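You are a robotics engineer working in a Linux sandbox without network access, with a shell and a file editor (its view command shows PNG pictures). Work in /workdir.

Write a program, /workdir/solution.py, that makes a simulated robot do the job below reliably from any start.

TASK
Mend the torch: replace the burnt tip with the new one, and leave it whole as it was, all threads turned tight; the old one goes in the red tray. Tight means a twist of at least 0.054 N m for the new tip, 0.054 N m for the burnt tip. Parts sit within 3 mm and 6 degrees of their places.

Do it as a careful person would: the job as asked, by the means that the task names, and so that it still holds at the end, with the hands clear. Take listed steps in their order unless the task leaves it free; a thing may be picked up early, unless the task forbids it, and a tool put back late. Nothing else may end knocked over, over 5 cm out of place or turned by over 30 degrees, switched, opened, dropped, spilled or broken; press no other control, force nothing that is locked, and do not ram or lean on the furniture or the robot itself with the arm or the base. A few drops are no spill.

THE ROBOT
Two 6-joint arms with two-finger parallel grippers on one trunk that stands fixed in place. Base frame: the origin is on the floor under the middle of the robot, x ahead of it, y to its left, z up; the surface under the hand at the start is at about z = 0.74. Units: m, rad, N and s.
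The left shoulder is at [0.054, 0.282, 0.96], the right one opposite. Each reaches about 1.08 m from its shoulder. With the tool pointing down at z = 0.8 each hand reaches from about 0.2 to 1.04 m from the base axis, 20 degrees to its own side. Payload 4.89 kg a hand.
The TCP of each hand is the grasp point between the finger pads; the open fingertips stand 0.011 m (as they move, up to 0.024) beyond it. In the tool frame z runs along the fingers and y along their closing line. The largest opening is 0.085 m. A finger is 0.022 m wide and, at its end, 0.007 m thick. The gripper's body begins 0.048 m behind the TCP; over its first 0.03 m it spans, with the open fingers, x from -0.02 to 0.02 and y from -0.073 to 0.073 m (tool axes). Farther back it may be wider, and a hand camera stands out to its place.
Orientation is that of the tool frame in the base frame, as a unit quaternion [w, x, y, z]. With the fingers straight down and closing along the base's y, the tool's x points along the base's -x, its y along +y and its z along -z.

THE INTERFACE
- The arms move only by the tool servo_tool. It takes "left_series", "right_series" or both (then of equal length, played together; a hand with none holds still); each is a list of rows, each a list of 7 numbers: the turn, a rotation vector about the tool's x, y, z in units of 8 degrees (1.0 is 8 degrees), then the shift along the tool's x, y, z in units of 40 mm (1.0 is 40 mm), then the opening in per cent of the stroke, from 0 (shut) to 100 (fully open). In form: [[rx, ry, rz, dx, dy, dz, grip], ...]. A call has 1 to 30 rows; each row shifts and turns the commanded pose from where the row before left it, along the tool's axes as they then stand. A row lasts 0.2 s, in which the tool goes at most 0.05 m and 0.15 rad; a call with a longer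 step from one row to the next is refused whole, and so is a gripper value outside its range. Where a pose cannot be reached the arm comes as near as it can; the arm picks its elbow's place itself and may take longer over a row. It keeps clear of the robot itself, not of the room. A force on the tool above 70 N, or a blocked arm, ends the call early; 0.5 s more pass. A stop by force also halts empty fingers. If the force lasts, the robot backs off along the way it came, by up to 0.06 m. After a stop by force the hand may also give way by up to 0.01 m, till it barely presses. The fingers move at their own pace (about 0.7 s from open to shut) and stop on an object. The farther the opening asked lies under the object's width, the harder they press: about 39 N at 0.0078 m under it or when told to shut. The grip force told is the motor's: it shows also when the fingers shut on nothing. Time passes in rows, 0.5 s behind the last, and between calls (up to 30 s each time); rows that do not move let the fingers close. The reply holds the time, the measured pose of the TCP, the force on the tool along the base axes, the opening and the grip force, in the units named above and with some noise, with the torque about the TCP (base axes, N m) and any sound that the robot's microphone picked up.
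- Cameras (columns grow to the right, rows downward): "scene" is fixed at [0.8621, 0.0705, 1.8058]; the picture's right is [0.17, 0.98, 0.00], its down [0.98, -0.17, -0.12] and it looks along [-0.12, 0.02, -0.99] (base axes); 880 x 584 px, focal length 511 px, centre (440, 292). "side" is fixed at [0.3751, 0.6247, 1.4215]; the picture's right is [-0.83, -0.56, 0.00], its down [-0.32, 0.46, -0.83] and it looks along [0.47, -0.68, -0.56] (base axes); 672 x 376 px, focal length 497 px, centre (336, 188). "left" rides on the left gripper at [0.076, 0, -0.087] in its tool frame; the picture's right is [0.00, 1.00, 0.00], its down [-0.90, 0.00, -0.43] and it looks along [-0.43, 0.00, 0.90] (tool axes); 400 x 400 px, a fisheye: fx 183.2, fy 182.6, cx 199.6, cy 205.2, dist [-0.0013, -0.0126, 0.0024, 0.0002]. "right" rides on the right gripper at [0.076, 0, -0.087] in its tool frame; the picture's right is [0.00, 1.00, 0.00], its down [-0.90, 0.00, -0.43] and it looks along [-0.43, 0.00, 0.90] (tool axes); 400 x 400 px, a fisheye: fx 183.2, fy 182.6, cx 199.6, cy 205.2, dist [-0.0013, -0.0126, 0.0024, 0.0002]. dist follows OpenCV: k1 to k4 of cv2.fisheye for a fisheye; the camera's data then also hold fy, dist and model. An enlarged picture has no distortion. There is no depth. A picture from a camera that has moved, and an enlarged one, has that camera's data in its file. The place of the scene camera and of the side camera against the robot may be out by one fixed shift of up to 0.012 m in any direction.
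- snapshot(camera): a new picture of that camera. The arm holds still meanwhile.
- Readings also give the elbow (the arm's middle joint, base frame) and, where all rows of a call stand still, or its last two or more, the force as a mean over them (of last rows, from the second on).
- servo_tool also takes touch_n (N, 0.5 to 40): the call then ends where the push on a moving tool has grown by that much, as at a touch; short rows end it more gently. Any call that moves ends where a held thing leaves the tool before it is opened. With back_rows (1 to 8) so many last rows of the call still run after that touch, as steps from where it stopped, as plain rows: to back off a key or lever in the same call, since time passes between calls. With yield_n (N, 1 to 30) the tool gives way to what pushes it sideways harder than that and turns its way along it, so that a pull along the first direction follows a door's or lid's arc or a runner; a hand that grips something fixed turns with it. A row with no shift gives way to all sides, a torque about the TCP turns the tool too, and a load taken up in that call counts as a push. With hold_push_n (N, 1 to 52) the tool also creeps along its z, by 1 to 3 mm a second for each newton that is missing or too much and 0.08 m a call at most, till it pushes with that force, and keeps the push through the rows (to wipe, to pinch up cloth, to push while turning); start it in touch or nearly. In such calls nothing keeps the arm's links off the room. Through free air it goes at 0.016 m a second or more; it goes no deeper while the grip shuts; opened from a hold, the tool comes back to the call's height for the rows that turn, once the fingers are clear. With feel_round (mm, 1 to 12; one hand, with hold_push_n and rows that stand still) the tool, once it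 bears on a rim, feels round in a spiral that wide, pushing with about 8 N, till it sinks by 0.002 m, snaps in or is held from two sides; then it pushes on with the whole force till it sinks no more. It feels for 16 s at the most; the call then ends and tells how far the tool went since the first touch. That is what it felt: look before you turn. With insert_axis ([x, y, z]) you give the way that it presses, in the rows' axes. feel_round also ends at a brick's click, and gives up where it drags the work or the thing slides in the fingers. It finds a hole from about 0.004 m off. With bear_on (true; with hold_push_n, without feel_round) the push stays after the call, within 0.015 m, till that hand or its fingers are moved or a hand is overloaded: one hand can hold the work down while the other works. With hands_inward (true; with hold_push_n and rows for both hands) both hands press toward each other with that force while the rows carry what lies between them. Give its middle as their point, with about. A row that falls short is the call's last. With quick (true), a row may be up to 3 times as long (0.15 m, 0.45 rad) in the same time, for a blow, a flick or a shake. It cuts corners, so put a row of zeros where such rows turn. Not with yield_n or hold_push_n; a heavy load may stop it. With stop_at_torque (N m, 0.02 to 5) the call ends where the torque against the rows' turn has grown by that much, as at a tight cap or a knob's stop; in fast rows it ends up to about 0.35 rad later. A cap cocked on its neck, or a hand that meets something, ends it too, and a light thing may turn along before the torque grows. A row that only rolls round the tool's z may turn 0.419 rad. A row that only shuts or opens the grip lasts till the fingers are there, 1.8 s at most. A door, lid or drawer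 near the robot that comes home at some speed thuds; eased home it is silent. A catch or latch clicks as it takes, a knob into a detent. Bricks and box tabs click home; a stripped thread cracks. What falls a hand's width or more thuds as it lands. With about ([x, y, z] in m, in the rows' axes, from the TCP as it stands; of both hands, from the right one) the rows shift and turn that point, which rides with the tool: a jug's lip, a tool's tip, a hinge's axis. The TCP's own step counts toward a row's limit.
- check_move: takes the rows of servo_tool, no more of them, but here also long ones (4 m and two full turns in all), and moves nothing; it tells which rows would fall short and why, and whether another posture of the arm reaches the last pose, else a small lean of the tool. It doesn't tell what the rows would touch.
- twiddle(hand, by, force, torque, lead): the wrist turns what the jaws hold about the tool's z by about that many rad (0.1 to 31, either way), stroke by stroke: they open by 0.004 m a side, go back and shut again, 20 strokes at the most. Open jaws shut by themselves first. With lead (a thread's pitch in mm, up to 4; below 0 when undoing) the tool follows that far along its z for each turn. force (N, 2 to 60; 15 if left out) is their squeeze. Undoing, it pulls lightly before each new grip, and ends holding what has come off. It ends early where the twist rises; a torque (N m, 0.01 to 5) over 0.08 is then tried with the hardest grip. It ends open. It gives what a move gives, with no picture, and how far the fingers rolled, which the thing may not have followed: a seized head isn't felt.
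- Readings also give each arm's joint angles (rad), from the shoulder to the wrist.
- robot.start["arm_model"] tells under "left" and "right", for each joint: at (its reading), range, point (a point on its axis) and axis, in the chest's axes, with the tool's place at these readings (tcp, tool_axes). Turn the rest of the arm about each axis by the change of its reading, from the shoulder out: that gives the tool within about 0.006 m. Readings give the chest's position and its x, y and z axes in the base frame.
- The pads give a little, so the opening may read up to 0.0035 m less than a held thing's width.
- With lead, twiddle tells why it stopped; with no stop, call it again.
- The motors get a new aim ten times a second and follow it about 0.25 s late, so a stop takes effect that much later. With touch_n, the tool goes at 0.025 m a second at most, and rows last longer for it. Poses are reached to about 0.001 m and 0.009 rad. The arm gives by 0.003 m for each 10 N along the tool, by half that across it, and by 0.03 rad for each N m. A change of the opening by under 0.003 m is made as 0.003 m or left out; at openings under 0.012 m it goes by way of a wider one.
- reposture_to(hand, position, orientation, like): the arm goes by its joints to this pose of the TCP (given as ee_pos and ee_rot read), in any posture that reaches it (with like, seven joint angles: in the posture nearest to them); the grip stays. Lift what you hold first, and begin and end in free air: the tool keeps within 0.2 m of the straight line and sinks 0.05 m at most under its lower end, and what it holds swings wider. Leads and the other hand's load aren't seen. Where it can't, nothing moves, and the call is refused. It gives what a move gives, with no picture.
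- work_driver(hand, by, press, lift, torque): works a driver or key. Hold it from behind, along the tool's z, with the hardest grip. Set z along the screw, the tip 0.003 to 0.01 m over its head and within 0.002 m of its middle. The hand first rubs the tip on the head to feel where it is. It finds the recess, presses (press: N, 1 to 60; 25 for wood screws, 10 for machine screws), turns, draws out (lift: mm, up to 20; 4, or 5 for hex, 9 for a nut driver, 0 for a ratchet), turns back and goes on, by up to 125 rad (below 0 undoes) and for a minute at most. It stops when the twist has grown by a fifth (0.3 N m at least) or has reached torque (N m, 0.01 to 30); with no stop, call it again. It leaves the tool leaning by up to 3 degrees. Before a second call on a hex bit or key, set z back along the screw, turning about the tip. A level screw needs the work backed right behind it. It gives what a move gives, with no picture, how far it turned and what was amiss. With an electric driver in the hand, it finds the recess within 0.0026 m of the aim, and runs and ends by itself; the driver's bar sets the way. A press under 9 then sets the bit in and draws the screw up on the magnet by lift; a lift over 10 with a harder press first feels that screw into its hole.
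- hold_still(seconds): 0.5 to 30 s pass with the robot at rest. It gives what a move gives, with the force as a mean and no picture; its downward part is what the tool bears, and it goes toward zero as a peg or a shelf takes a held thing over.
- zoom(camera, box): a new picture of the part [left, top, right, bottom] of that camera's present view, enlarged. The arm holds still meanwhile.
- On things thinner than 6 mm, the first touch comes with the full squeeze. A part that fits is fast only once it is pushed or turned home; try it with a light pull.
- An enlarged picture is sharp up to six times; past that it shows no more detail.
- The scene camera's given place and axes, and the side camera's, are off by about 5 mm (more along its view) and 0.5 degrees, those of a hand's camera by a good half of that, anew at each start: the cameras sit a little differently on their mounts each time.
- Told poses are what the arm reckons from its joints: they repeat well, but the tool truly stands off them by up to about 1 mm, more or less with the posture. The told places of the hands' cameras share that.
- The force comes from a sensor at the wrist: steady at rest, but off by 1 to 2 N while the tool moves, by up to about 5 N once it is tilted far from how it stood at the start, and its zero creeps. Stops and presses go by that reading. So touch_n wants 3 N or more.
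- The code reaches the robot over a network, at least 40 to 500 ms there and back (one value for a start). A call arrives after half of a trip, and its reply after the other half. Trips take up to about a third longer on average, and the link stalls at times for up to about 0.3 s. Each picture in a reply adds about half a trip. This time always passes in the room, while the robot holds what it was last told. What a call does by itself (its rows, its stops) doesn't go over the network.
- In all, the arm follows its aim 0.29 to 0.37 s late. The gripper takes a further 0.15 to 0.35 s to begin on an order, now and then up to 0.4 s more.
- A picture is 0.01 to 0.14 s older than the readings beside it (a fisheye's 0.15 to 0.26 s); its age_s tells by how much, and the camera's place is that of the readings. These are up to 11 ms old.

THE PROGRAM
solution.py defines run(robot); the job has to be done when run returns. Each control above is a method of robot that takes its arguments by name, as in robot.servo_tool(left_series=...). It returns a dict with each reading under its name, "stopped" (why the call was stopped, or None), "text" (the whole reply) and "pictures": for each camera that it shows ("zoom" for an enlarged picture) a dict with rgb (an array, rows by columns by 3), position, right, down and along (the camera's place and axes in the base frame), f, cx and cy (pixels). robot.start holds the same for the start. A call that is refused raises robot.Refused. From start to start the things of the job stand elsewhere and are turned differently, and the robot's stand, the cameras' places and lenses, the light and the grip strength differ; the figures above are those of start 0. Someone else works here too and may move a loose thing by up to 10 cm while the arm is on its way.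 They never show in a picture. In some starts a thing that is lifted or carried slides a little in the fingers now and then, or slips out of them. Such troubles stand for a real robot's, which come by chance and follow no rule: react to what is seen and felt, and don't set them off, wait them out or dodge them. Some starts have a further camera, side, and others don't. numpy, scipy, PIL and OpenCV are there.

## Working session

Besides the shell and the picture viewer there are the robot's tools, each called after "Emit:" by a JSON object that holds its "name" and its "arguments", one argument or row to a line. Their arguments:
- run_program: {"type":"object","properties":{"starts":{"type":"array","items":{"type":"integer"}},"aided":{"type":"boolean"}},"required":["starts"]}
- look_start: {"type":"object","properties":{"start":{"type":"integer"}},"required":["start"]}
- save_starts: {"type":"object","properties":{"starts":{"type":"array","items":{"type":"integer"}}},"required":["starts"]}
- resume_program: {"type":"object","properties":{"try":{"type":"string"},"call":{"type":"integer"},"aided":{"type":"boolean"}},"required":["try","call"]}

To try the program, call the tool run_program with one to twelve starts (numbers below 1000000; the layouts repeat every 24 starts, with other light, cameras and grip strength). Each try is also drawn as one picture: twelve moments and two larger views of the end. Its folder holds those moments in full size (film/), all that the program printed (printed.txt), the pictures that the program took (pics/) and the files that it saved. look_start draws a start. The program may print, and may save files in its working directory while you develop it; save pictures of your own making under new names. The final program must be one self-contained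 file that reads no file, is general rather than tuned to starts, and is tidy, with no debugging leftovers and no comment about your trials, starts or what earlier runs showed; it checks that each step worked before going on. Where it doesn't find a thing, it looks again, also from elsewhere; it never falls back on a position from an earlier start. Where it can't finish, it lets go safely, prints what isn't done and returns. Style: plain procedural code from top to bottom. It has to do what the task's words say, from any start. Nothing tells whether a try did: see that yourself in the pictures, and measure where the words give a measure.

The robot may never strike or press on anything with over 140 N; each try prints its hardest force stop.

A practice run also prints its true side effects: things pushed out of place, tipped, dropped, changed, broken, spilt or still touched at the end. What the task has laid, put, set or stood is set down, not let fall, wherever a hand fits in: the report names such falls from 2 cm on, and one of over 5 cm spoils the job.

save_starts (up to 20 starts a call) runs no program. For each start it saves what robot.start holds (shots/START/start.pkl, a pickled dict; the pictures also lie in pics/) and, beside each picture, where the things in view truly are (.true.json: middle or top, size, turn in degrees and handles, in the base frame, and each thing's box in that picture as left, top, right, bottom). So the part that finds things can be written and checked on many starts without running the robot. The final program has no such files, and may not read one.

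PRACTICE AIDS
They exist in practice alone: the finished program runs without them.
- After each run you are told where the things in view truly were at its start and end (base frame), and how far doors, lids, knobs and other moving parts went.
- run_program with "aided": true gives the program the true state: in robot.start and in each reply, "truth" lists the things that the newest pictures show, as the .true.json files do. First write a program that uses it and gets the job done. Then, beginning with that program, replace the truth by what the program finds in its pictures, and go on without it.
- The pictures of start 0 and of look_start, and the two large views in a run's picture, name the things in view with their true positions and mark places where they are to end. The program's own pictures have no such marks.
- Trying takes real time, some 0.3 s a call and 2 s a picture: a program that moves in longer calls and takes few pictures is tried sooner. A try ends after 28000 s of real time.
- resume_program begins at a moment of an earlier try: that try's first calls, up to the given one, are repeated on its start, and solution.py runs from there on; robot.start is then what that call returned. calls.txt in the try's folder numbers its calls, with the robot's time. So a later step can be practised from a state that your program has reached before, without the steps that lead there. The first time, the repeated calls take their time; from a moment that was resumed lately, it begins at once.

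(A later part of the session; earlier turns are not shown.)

View /tmp/m0.png

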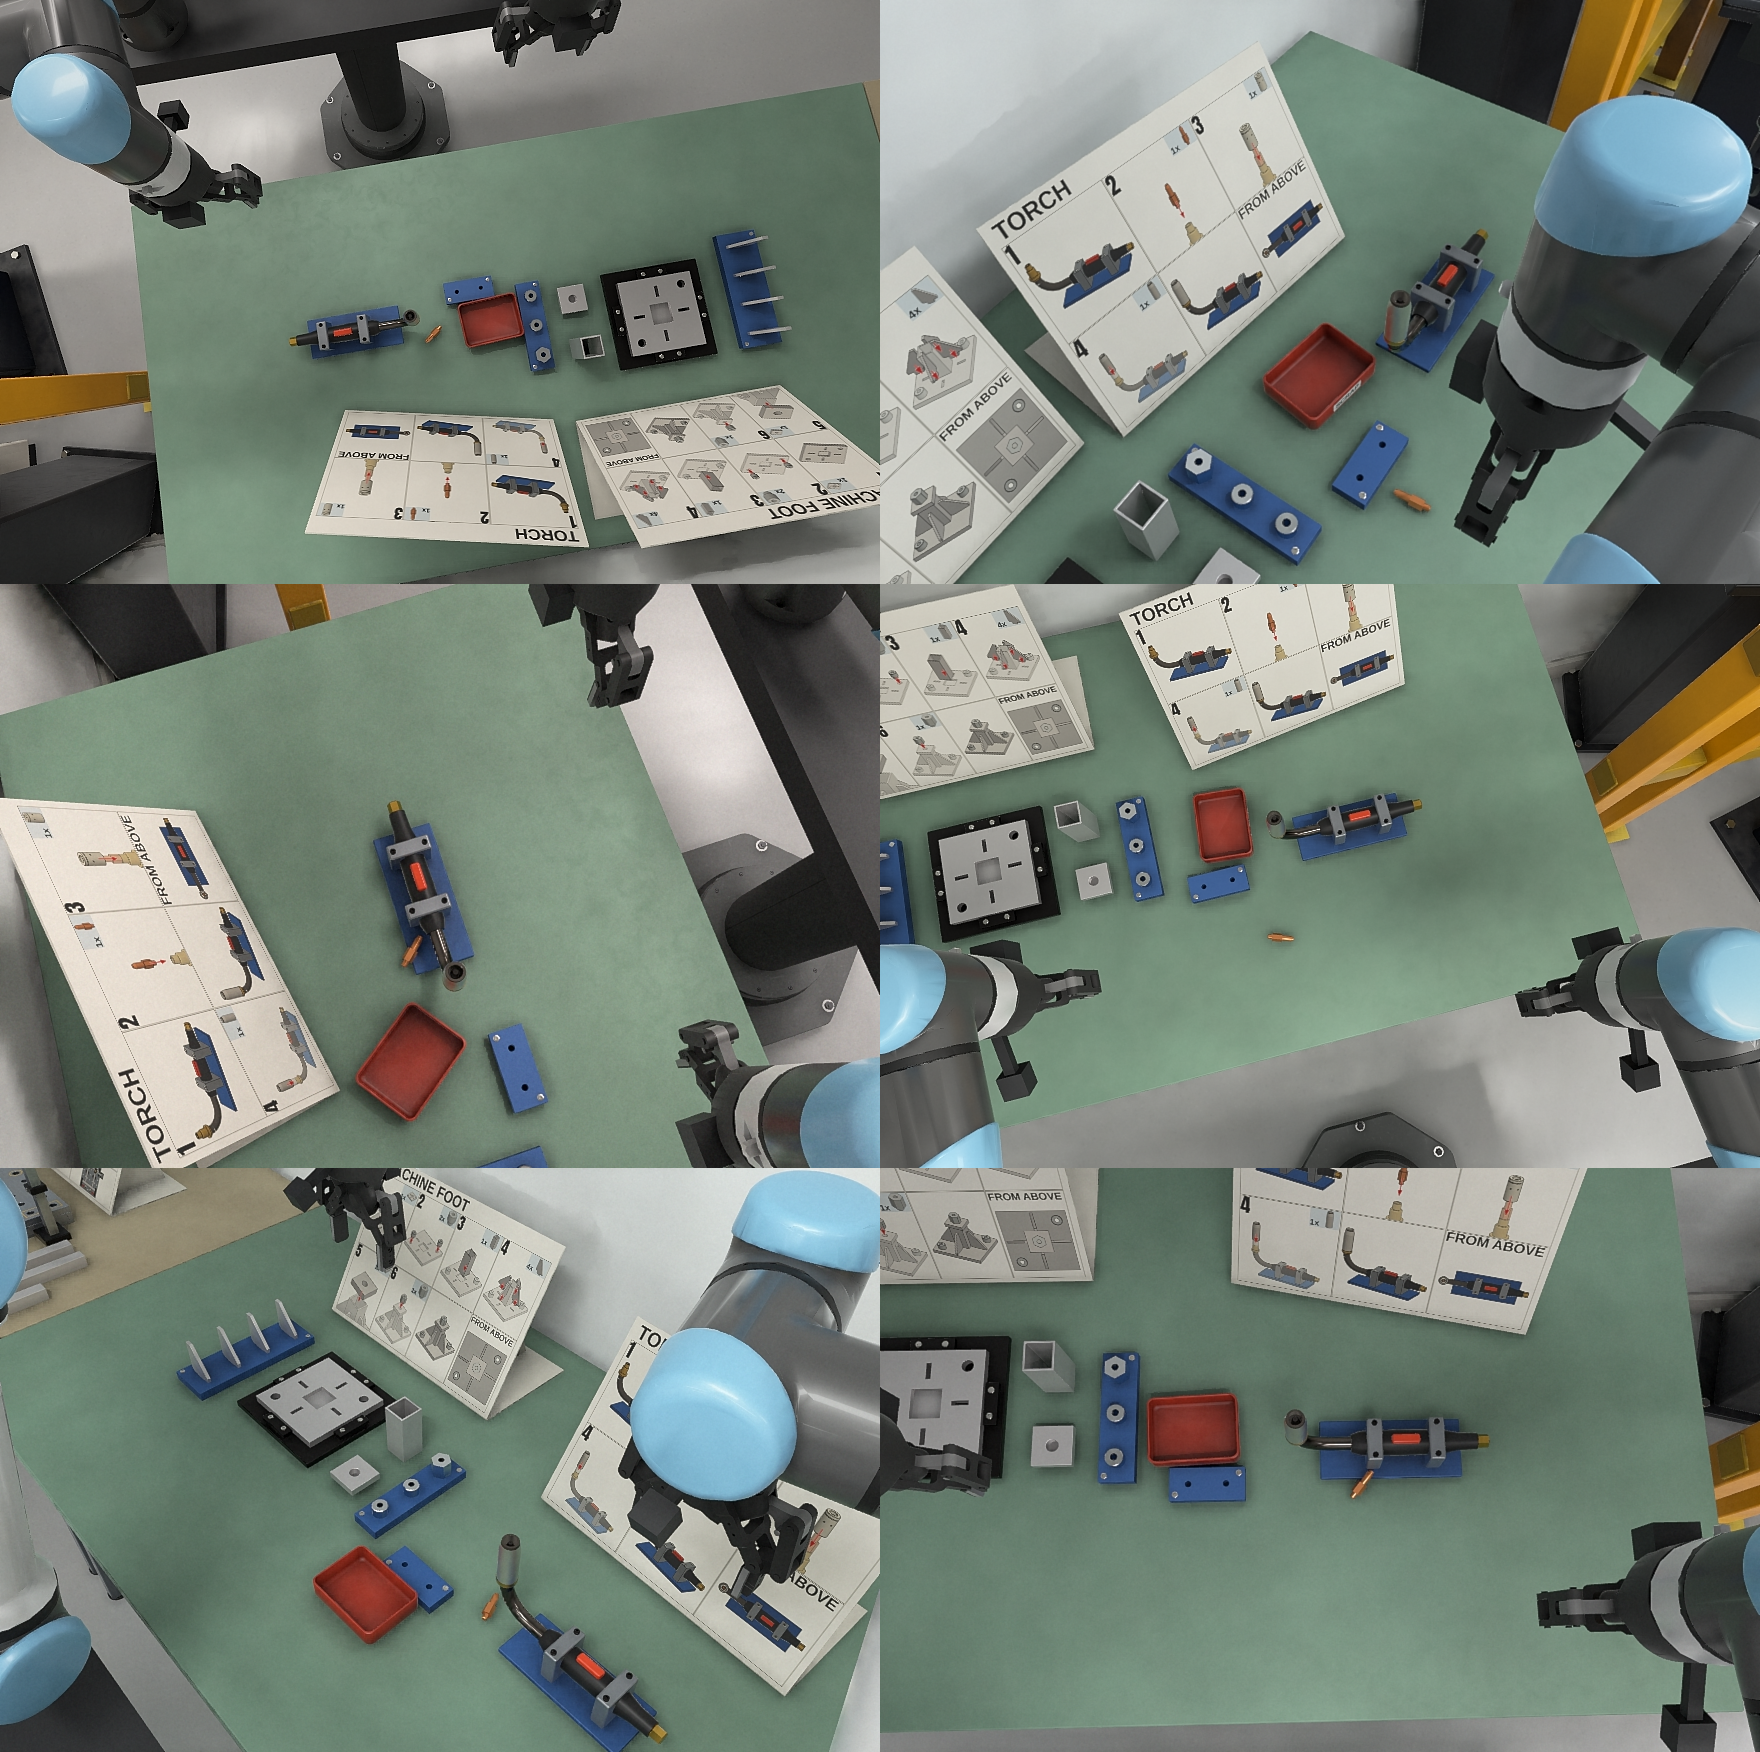

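View /tmp/m1.png

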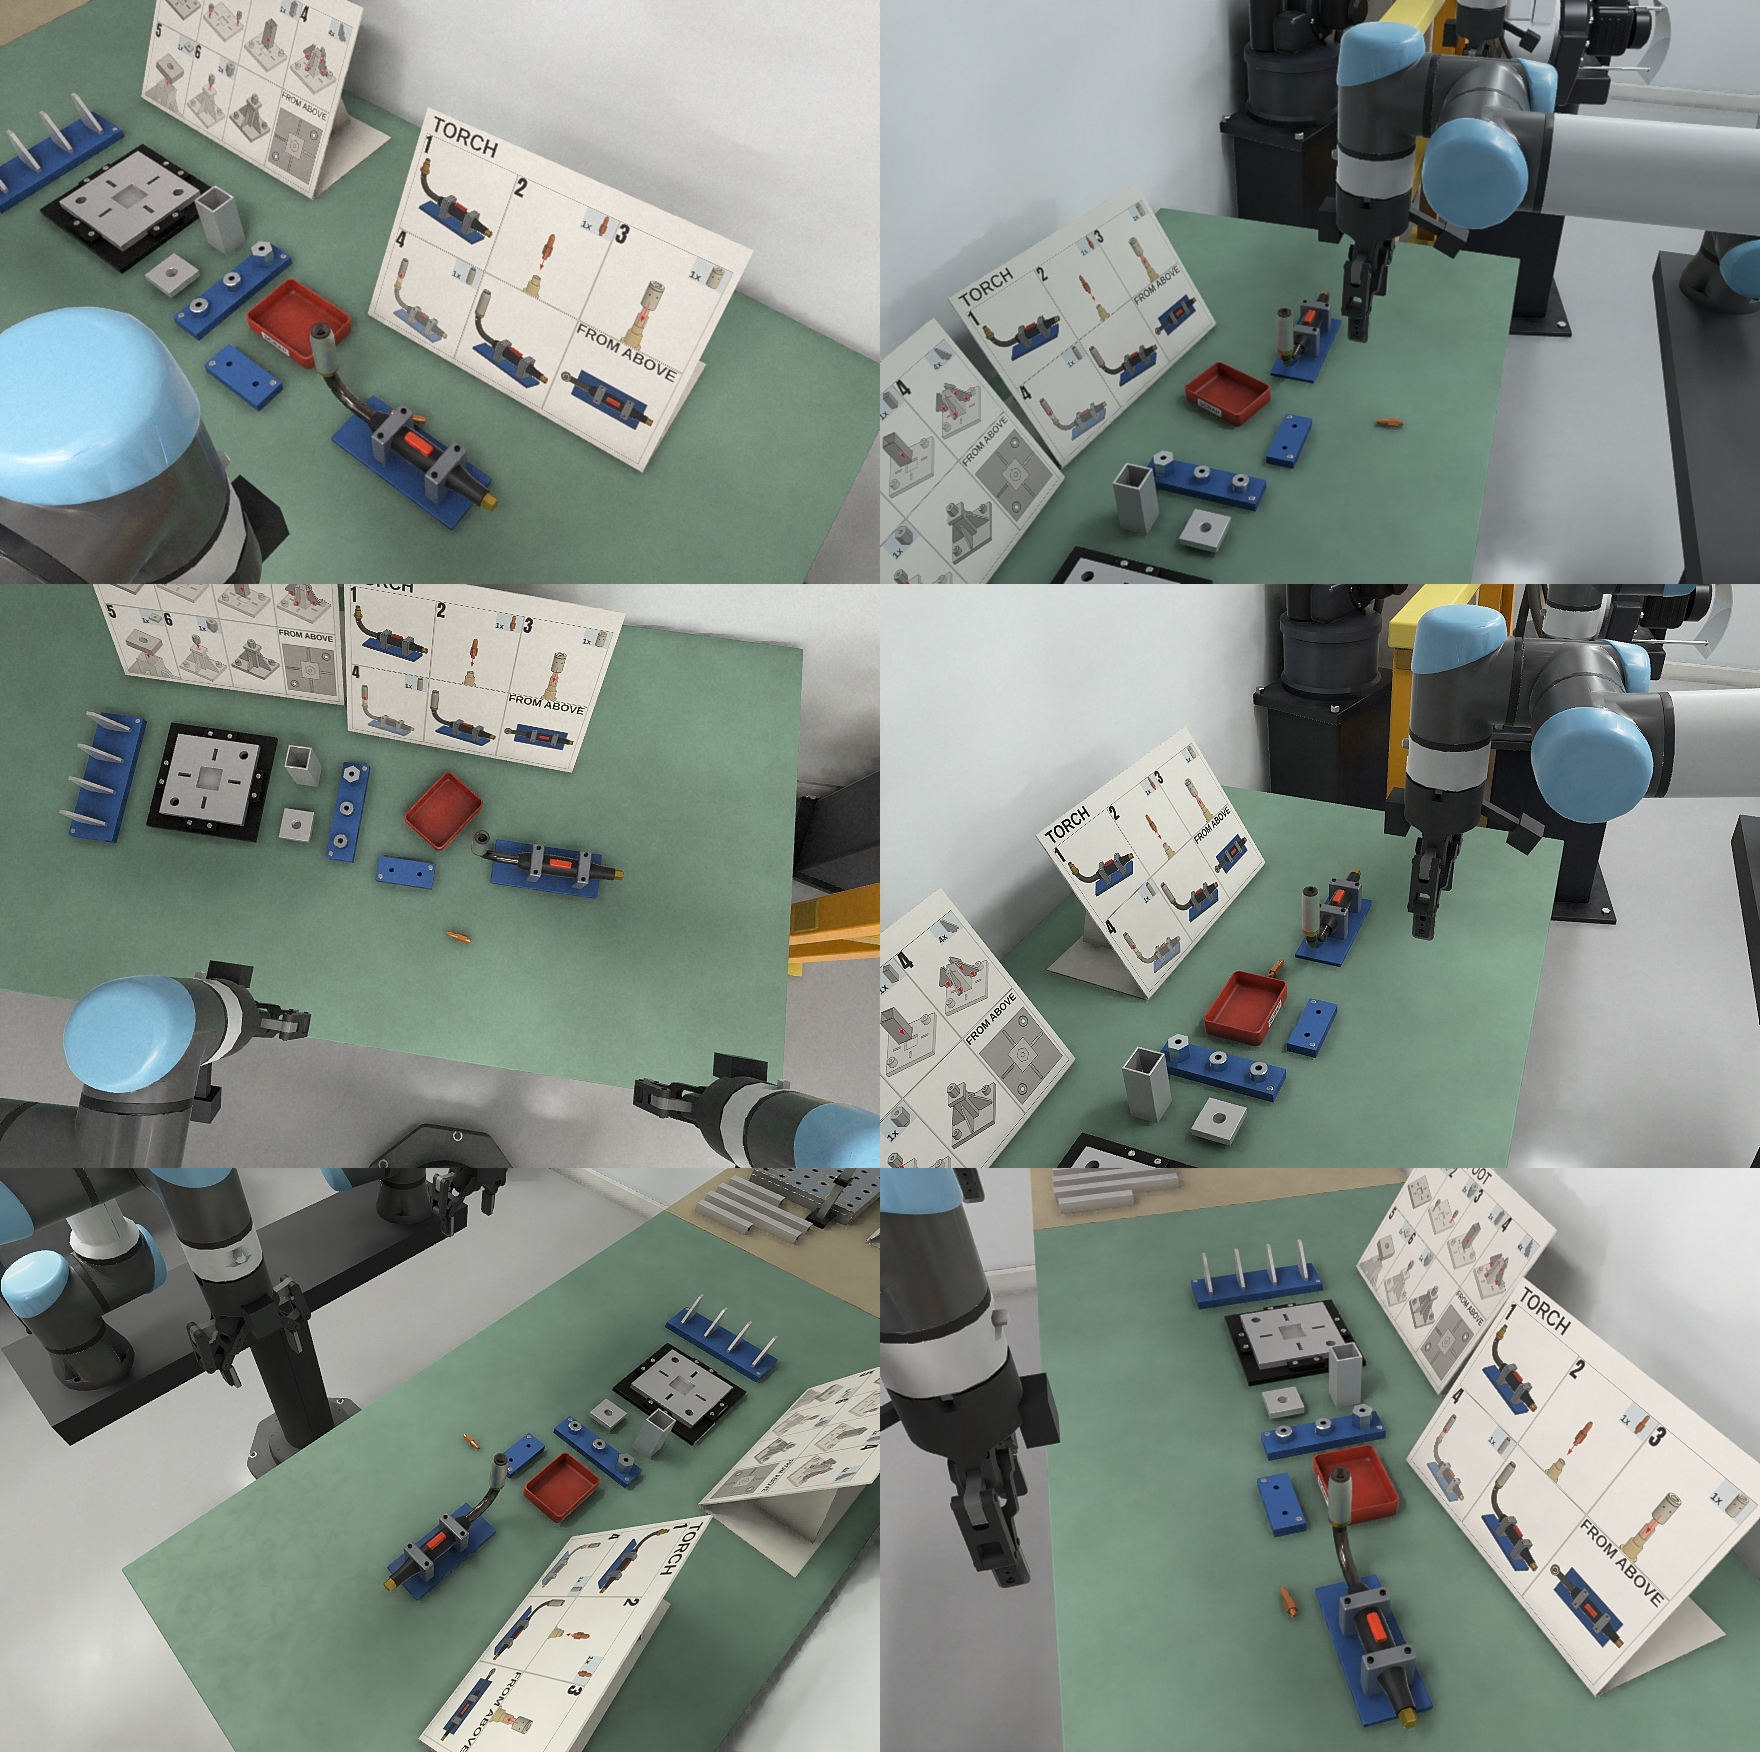

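View /tmp/m2.png

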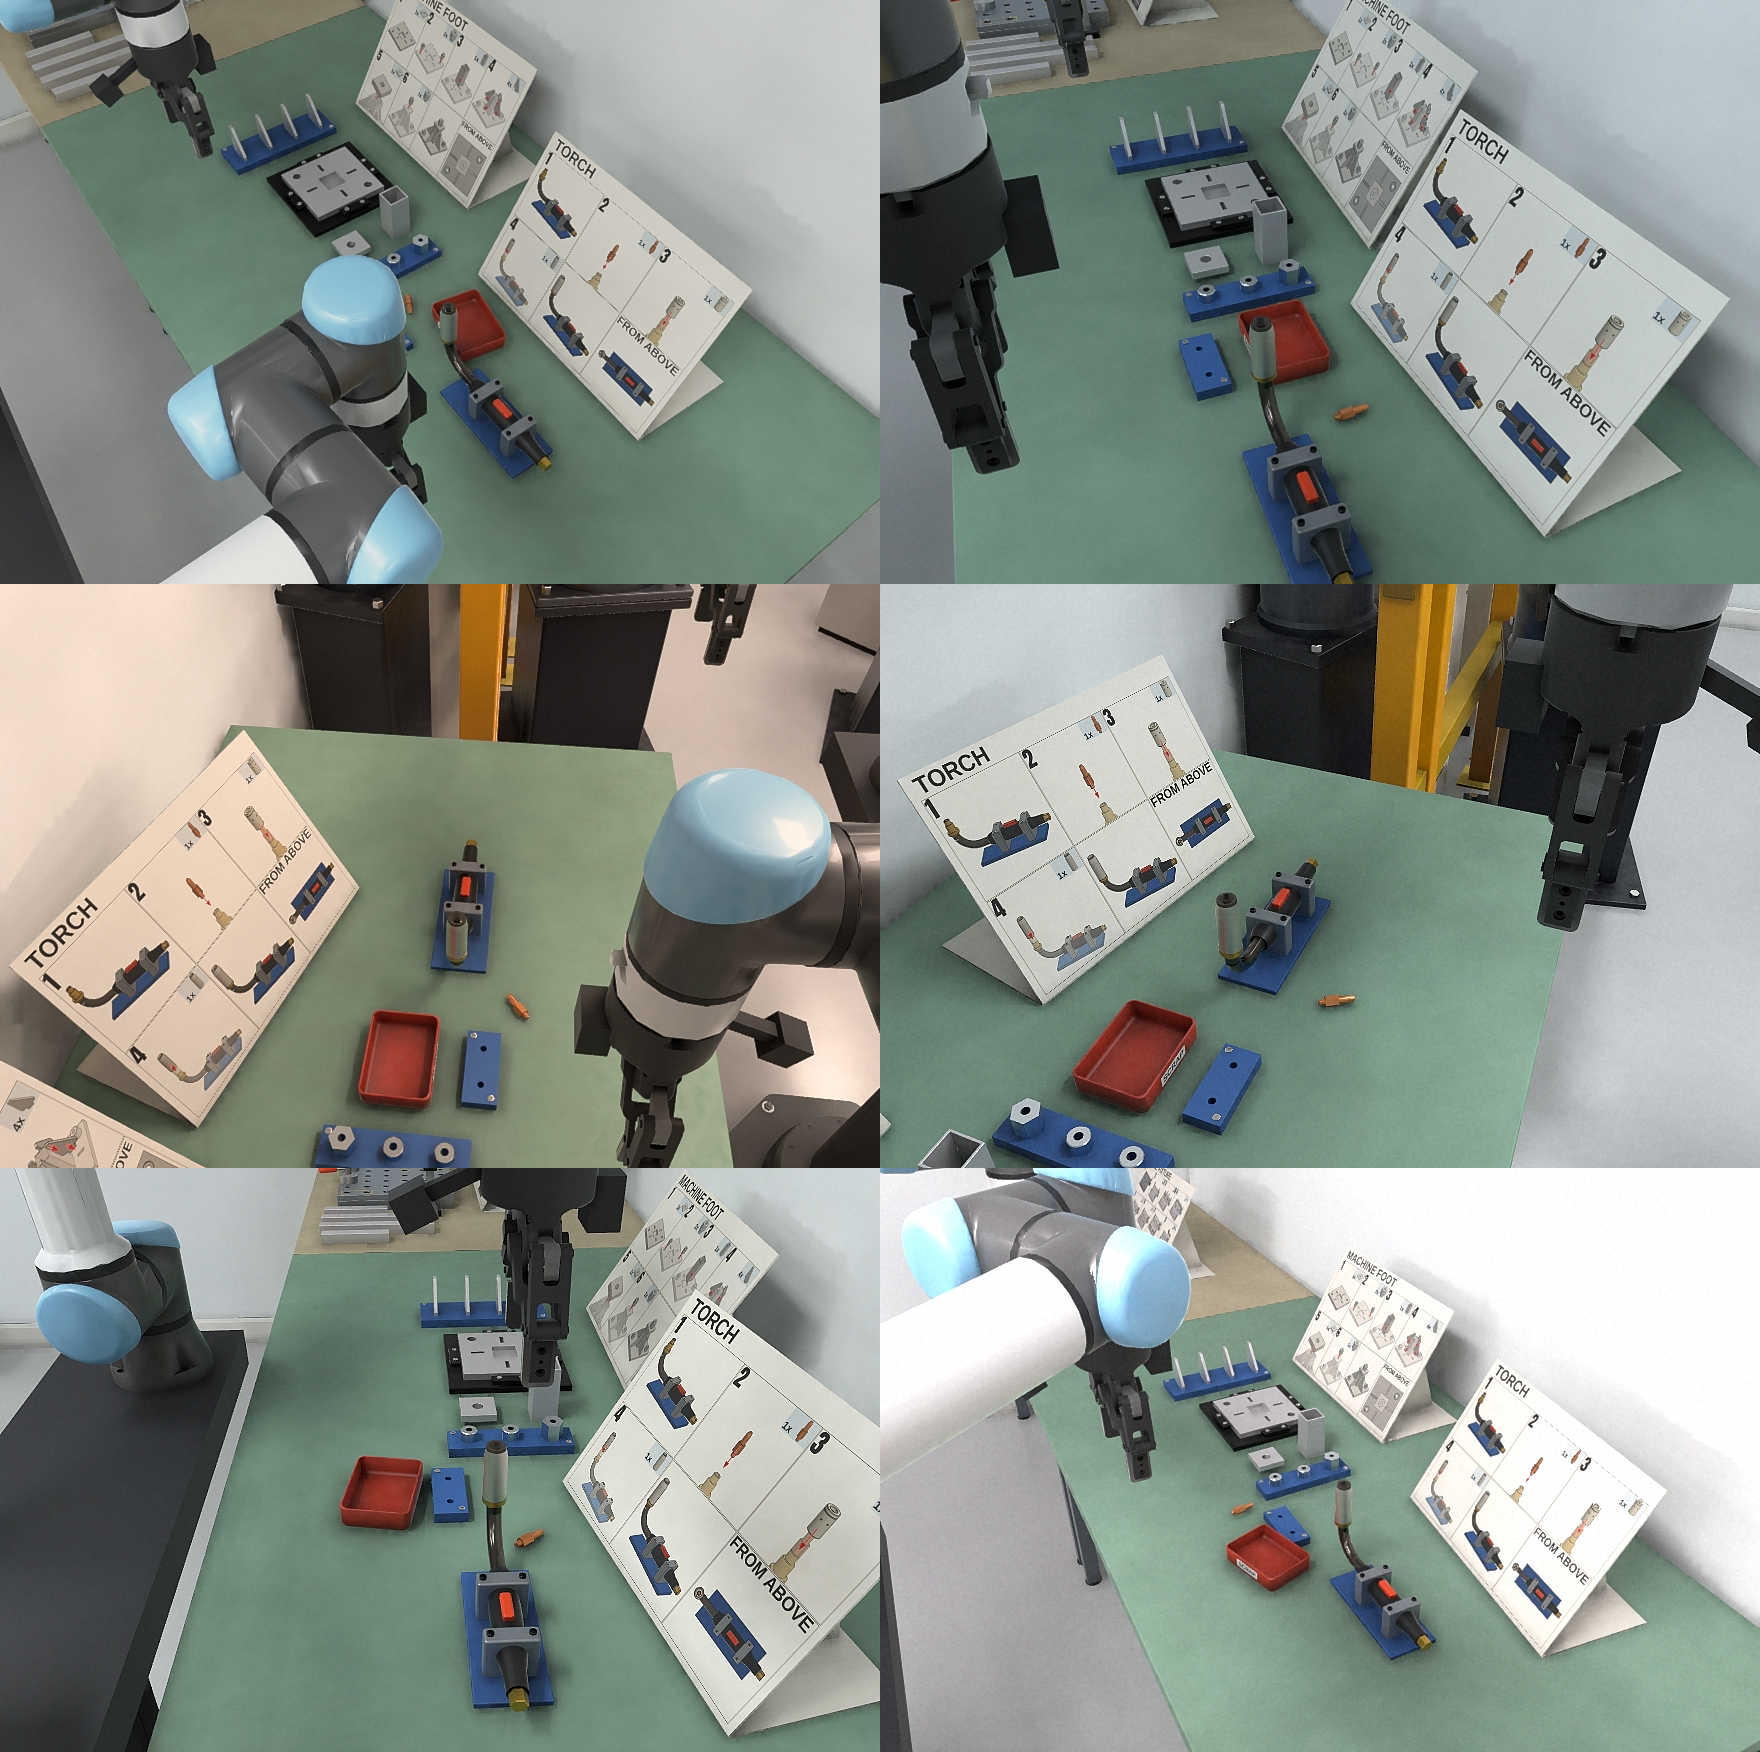

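View /tmp/m3.png

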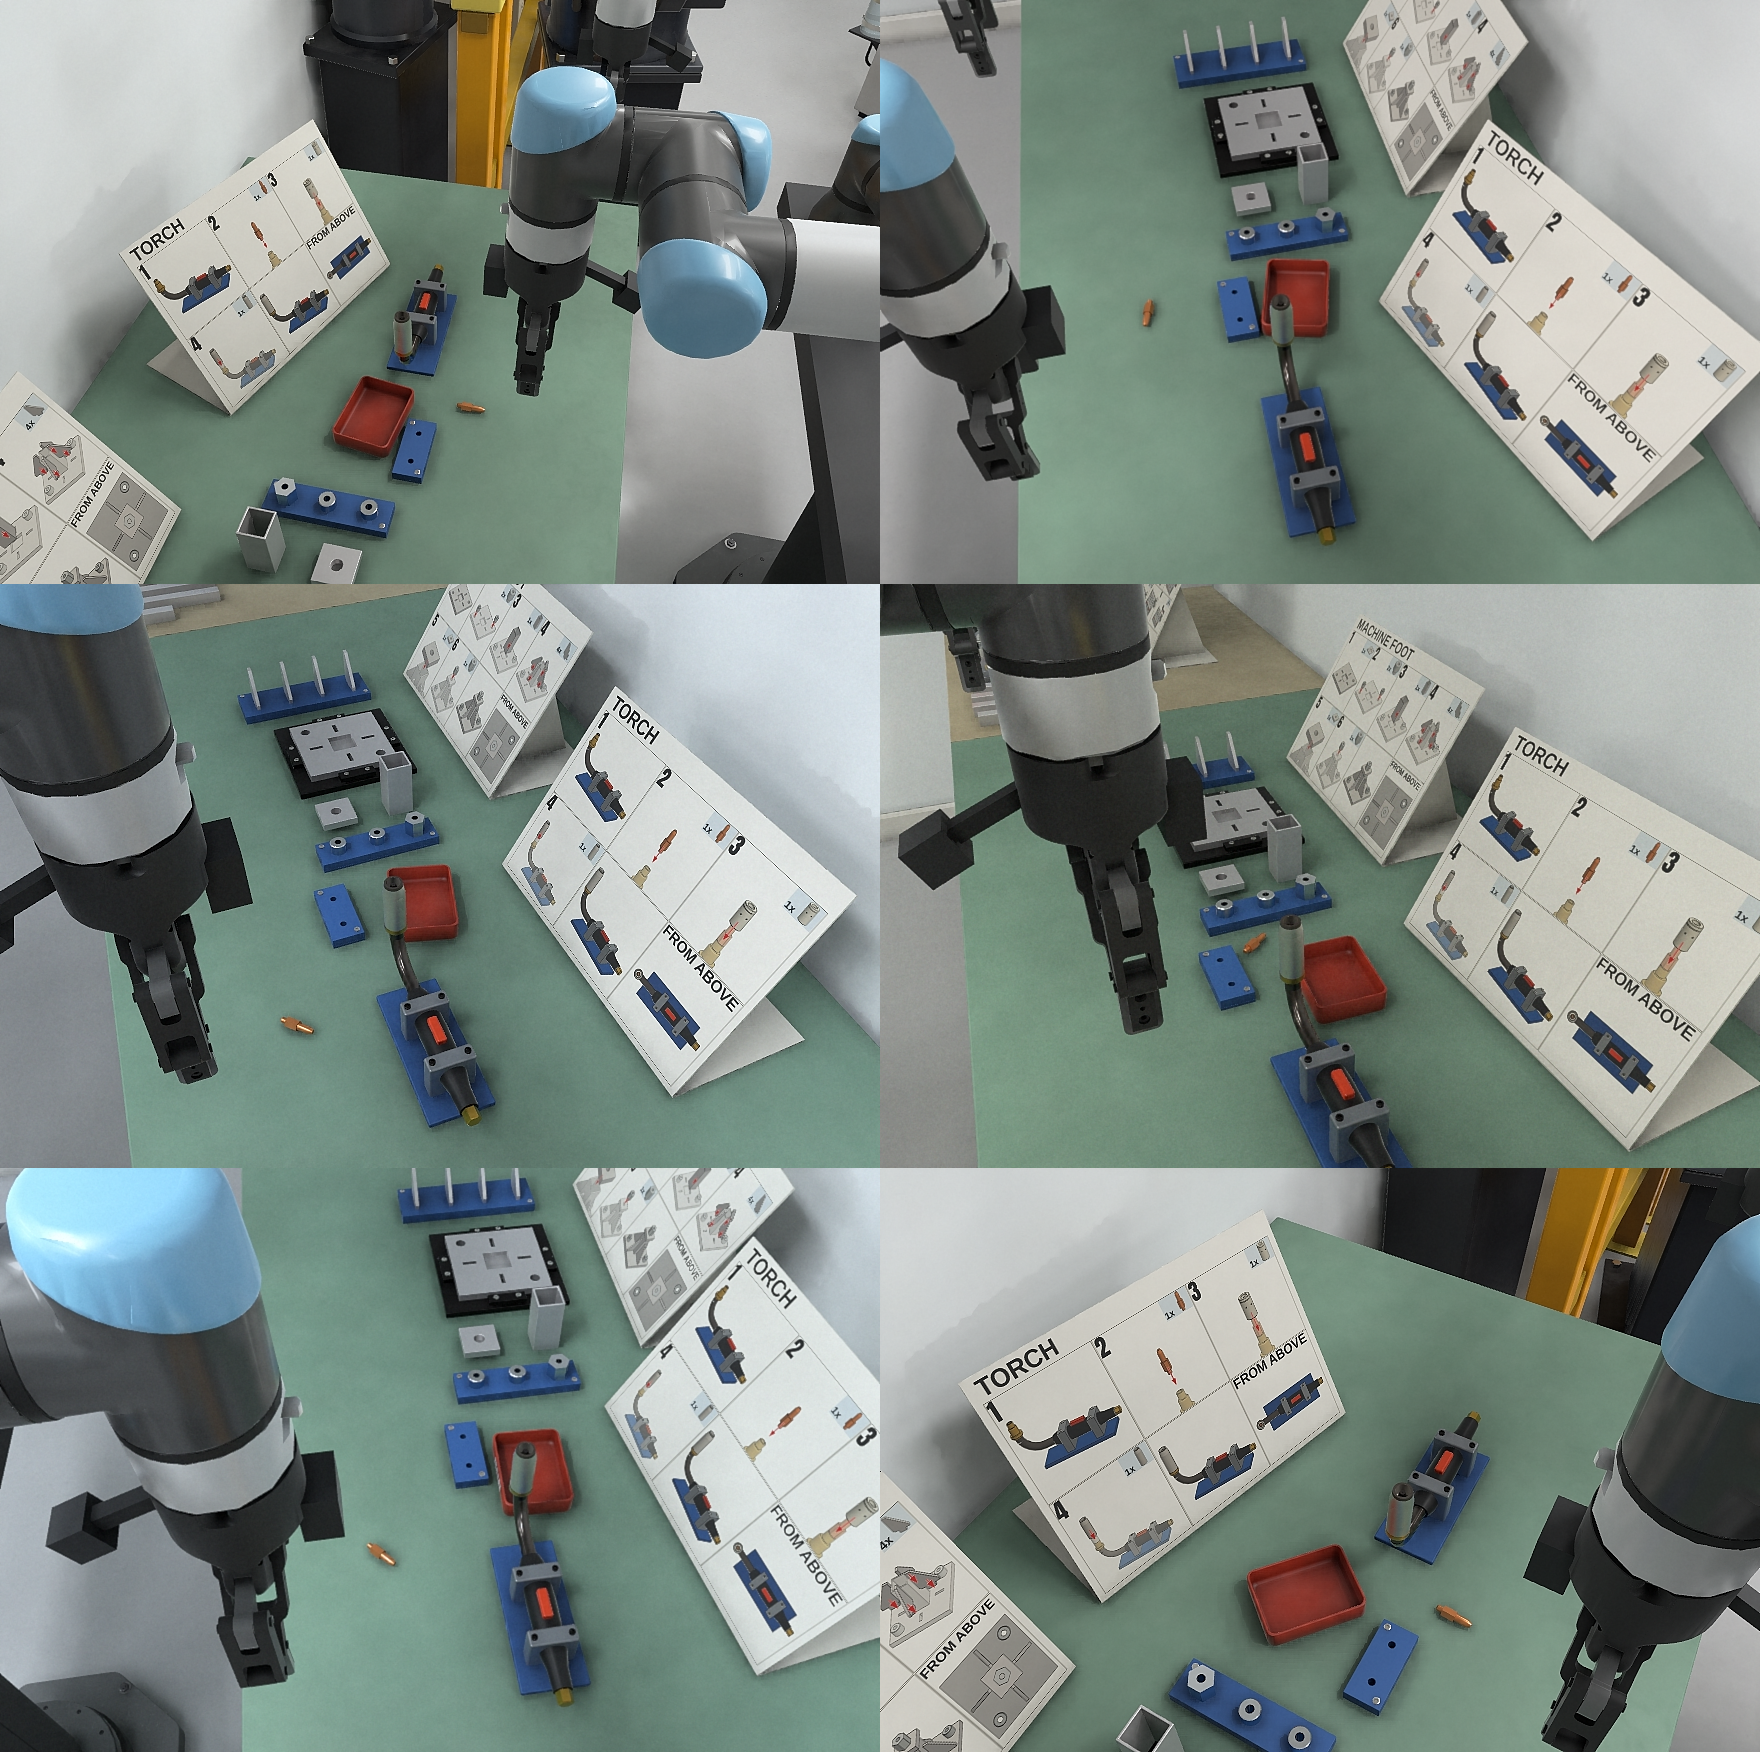

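```bash
cd /workdir; cat > solution.py <<'EOF'
import numpy as np, cv2
def run(robot):
    p=robot.start['pictures']['scene']
    def proj(P):
        d=np.array(P)-p['position']; z=d@p['along']
        return p['cx']+p['f']*(d@p['right'])/z, p['cy']+p['f']*(d@p['down'])/z
    for t in robot.start['truth']: print(t)
    for box in ([20,70,380,420],[160,170,250,260],[240,120,330,230],[20,180,170,290],[315,280,385,390],[420,395,500,440],[300,440,400,560]):
        r=robot.zoom(camera='scene',box=box)
        z=r['pictures']['zoom']; print({k:(v if k!='rgb' else v.shape) for k,v in z.items()}); print(r['text'][-300:])
    r=robot.zoom(camera='right',box=[150,150,250,250])
    z=r['pictures']['zoom']; print({k:(v if k!='rgb' else v.shape) for k,v in z.items()}); print(r['text'])
    r=robot.zoom(camera='right',box=[50,50,350,350])
    z=r['pictures']['zoom']; print({k:(v if k!='rgb' else v.shape) for k,v in z.items()})
    r=robot.servo_tool(right_series=[[0,0,0,0,0,0,100]])
    print(r['text'], list(r), list(r['pictures']))
EOF
```

```text
(no output)
```

Emit:
{"name": "run_program", "arguments": {
  "starts": [15],
  "aided": true
}}

```text
start 15: the program ran to its end; ended at 2 s after 10 calls; force stops 0; side effects: none; picture: runs/003_start15/film.png
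truly, at the start (base frame, m): new tip middle [0.722, 0.024, 0.746], turned -148.0 degrees; torch shroud middle [0.835, 0.07, 0.87], turned -90.0 degrees; red tray top [0.895, 0.19, 0.744], turned -90.0 degrees
truly, at the end (base frame, m): new tip middle [0.722, 0.024, 0.746], turned -148.0 degrees; torch shroud middle [0.835, 0.07, 0.87], turned -90.0 degrees; red tray top [0.895, 0.19, 0.744], turned -90.0 degrees
ion': array([0.4994, 0.6608, 1.4538]), 'right': array([-0.9298, -0.3681,  0.    ]), 'down': array([-0.2237,  0.565 , -0.7942]), 'along': array([ 0.2923, -0.7385, -0.6077]), 'f': 8765.0, 'cx': 220.0, 'cy': -1088.5, 'age_s': 0.093, 'rgb': (584, 880, 3)}
11.00 times; it has an f, cx and cy of its own
{'position': array([0.4994, 0.6608, 1.4538]), 'right': array([-0.9298, -0.3681,  0.    ]), 'down': array([-0.2237,  0.565 , -0.7942]), 'along': array([ 0.2923, -0.7385, -0.6077]), 'f': 3877.9, 'cx': 878.0, 'cy': -720.3, 'age_s': 0.053, 'rgb': (584, 880, 3)}
4.87 times; it has an f, cx and cy of its own
{'position': array([ 0.4669, -0.1407,  1.2174]), 'right': array([3.e-04, 1.e+00, 1.e-04]), 'down': array([ 9.019e-01, -3.000e-04,  4.320e-01]), 'along': array([ 0.432 ,  0.    , -0.9019]), 'f': 691.6, 'cx': 198.2, 'cy': 221.6, 'age_s': 0.195, 'rgb': (400, 400, 3)}
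3.78 times; it has an f, cx and cy of its own
{'position': array([ 0.4669, -0.1407,  1.2174]), 'right': array([3.e-04, 1.e+00, 1.e-04]), 'down': array([ 9.019e-01, -3.000e-04,  4.320e-01]), 'along': array([ 0.432 ,  0.    , -0.9019]), 'f': 93.2, 'cx': 199.8, 'cy': 199.8, 'age_s': 0.188, 'rgb': (400, 400, 3)}
time: 2.3
left_ee_pos: [0.4977, 0.2576, 1.1749]
left_ee_rot: [0.0, 0.001, 1.0, 0.0]
left_contact_force: [0.1, -0.1, -0.1]
left_mean force: [-0.06, -0.03, -0.13]
left_ft_torque: [0.02, 0.02, 0.01]
left_finger_gap: 0.0852
left_grip_force: 0.1
left_joint angles: [0.065, -0.101, 0.0, 1.585, 1.484, 1.571, 0.065]
left_elbow: [0.0159, 0.416, 1.3829]
right_ee_pos: [0.5429, -0.1412, 1.131]
right_ee_rot: [0.001, 0.0, 1.0, -0.001]
right_contact_force: [0.0, 0.0, -0.1]
right_mean force: [-0.02, -0.02, -0.03]
right_ft_torque: [0.01, -0.01, 0.0]
right_finger_gap: 0.0852
right_grip_force: 0.0
right_joint angles: [0.281, 0.117, 0.0, 1.477, 1.595, 1.573, 0.283]
right_elbow: [0.106, -0.4001, 1.382]
right joints allow a turn about the tool's z of: [2.618, -3.316]
chest position: [-0.0, -0.0, 0.96]
chest axes: [[1.0, 0.0, 0.0], [0.0, 1.0, 0.0], [0.0, 0.0, 1.0]] ['stopped', 'text', 'time', 'left_ee_pos', 'left_ee_rot', 'left_contact_force', 'left_mean force', 'left_ft_torque', 'left_finger_gap', 'left_grip_force', 'left_joint angles', 'left_elbow', 'right_ee_pos', 'right_ee_rot', 'right_contact_force', 'right_mean force', 'right_ft_torque', 'right_finger_gap', 'right_grip_force', 'right_joint angles', 'right_elbow', "right joints allow a turn about the tool's z of", 'chest position', 'chest axes', 'truth', 'pictures'] []
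```

```bash
cd /workdir; ls -R runs/003_start15; cat runs/003_start15/calls.txt; head -c 1500 runs/003_start15/printed.txt; cat > mont.py <<'EOF'
import sys,cv2,numpy as np
# mont.py out cols width files...
out,cols,w=sys.argv[1],int(sys.argv[2]),int(sys.argv[3])
ims=[]
for f in sys.argv[4:]:
    i=cv2.imread(f); i=cv2.resize(i,(w,int(i.shape[0]*w/i.shape[1])),interpolation=cv2.INTER_AREA if i.shape[1]>w else cv2.INTER_CUBIC)
    cv2.putText(i,f.split('/')[-1][:30],(3,12),0,0.45,(0,255,255),1); ims.append(i)
h=max(i.shape[0] for i in ims)
ims=[np.pad(i,((0,h-i.shape[0]),(0,0),(0,0))) for i in ims]
while len(ims)%cols: ims.append(np.zeros_like(ims[0]))
cv2.imwrite(out,np.vstack([np.hstack(ims[i:i+cols]) for i in range(0,len(ims),cols)]))
EOF
python3 mont.py /tmp/a.png 2 800 $(ls runs/003_start15/pics/*zoom*.png | sed -n '2,7p')
```

```text
runs/003_start15:
calls.txt
film
film.png
pics
printed.txt
solution.py

runs/003_start15/film:
00_0s.png
01_0s.png
02_0s.png
03_0s.png
04_0s.png
05_0s.png
06_2s.png
07_2s.png
08_2s.png
09_2s.png
10_2s.png
11_2s.png

runs/003_start15/pics:
000_left.json
000_left.png
000_right.json
000_right.png
000_scene.json
000_scene.png
000_side.json
000_side.png
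001_zoom.json
001_zoom.png
002_zoom.json
002_zoom.png
003_zoom.json
003_zoom.png
004_zoom.json
004_zoom.png
005_zoom.json
005_zoom.png
006_zoom.json
006_zoom.png
007_zoom.json
007_zoom.png
008_zoom.json
008_zoom.png
009_zoom.json
009_zoom.png
1 0.1 s zoom
2 0.2 s zoom
3 0.4 s zoom
4 0.6 s zoom
5 0.7 s zoom
6 0.9 s zoom
7 1.1 s zoom
8 1.2 s zoom
9 1.4 s zoom
10 2.3 s servo_tool
{'name': 'new tip', 'centre': [0.722, 0.024, 0.746], 'size': [0.012, 0.014, 0.044], 'yaw': -148.0, 'tilt': 90, 'foot_top_z': [0.74, 0.752]}
{'name': 'torch shroud', 'centre': [0.835, 0.07, 0.87], 'size': [0.027, 0.027, 0.069], 'yaw': -90.0, 'tilt': 0, 'foot_top_z': [0.835, 0.904]}
{'name': 'red tray', 'top': [0.895, 0.19, 0.744], 'size': [0.114, 0.084], 'yaw': -90.0}
{'position': array([0.4994, 0.6608, 1.4538]), 'right': array([-0.9298, -0.3681,  0.    ]), 'down': array([-0.2237,  0.565 , -0.7942]), 'along': array([ 0.2923, -0.7385, -0.6077]), 'f': 1329.5, 'cx': 734.2, 'cy': 370.4, 'age_s': 0.084, 'rgb': (584, 880, 3)}
1.67 times; it has an f, cx and cy of its own
{'position': array([0.4994, 0.6608, 1.4538]), 'right': array([-0.9298, -0.3681,  0.    ]), 'down': array([-0.2237,  0.565 , -0.7942]), 'along': array([ 0.2923, -0.7385, -0.6077]), 'f': 5170.5, 'cx': 1964.9, 'cy': 791.6, 'age_s': 0.044, 'rgb': (584, 880, 3)}
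6.49 times; it has an f, cx and cy of its own
{'position': array([0.4994, 0.6608, 1.4538]), 'right': array([-0.9298, -0.3681,  0.    ]), 'down': array([-0.2237,  0.565 , -0.7942]), 'along': array([ 0.2923, -0.7385, -0.6077]), 'f': 4230.4, 'cx': 1262.9, 'cy': 913.2, 'age_s': 0.07, 'rgb': (584, 880, 3)}
5.31 times; it has an f, cx and cy of its own
{'position': array([0.4994, 0.6608, 1.4538]), 'right': array([-0.9298, -0.3681,  0.    ]), 'down': array([-0.2237,  0.565 , -0.7942]), 'along': array([ 0.2923, -0.7385, -0.6077]), 'f': 4230.4, 'cx': 2271.6, 'cy': 594.6, 
```

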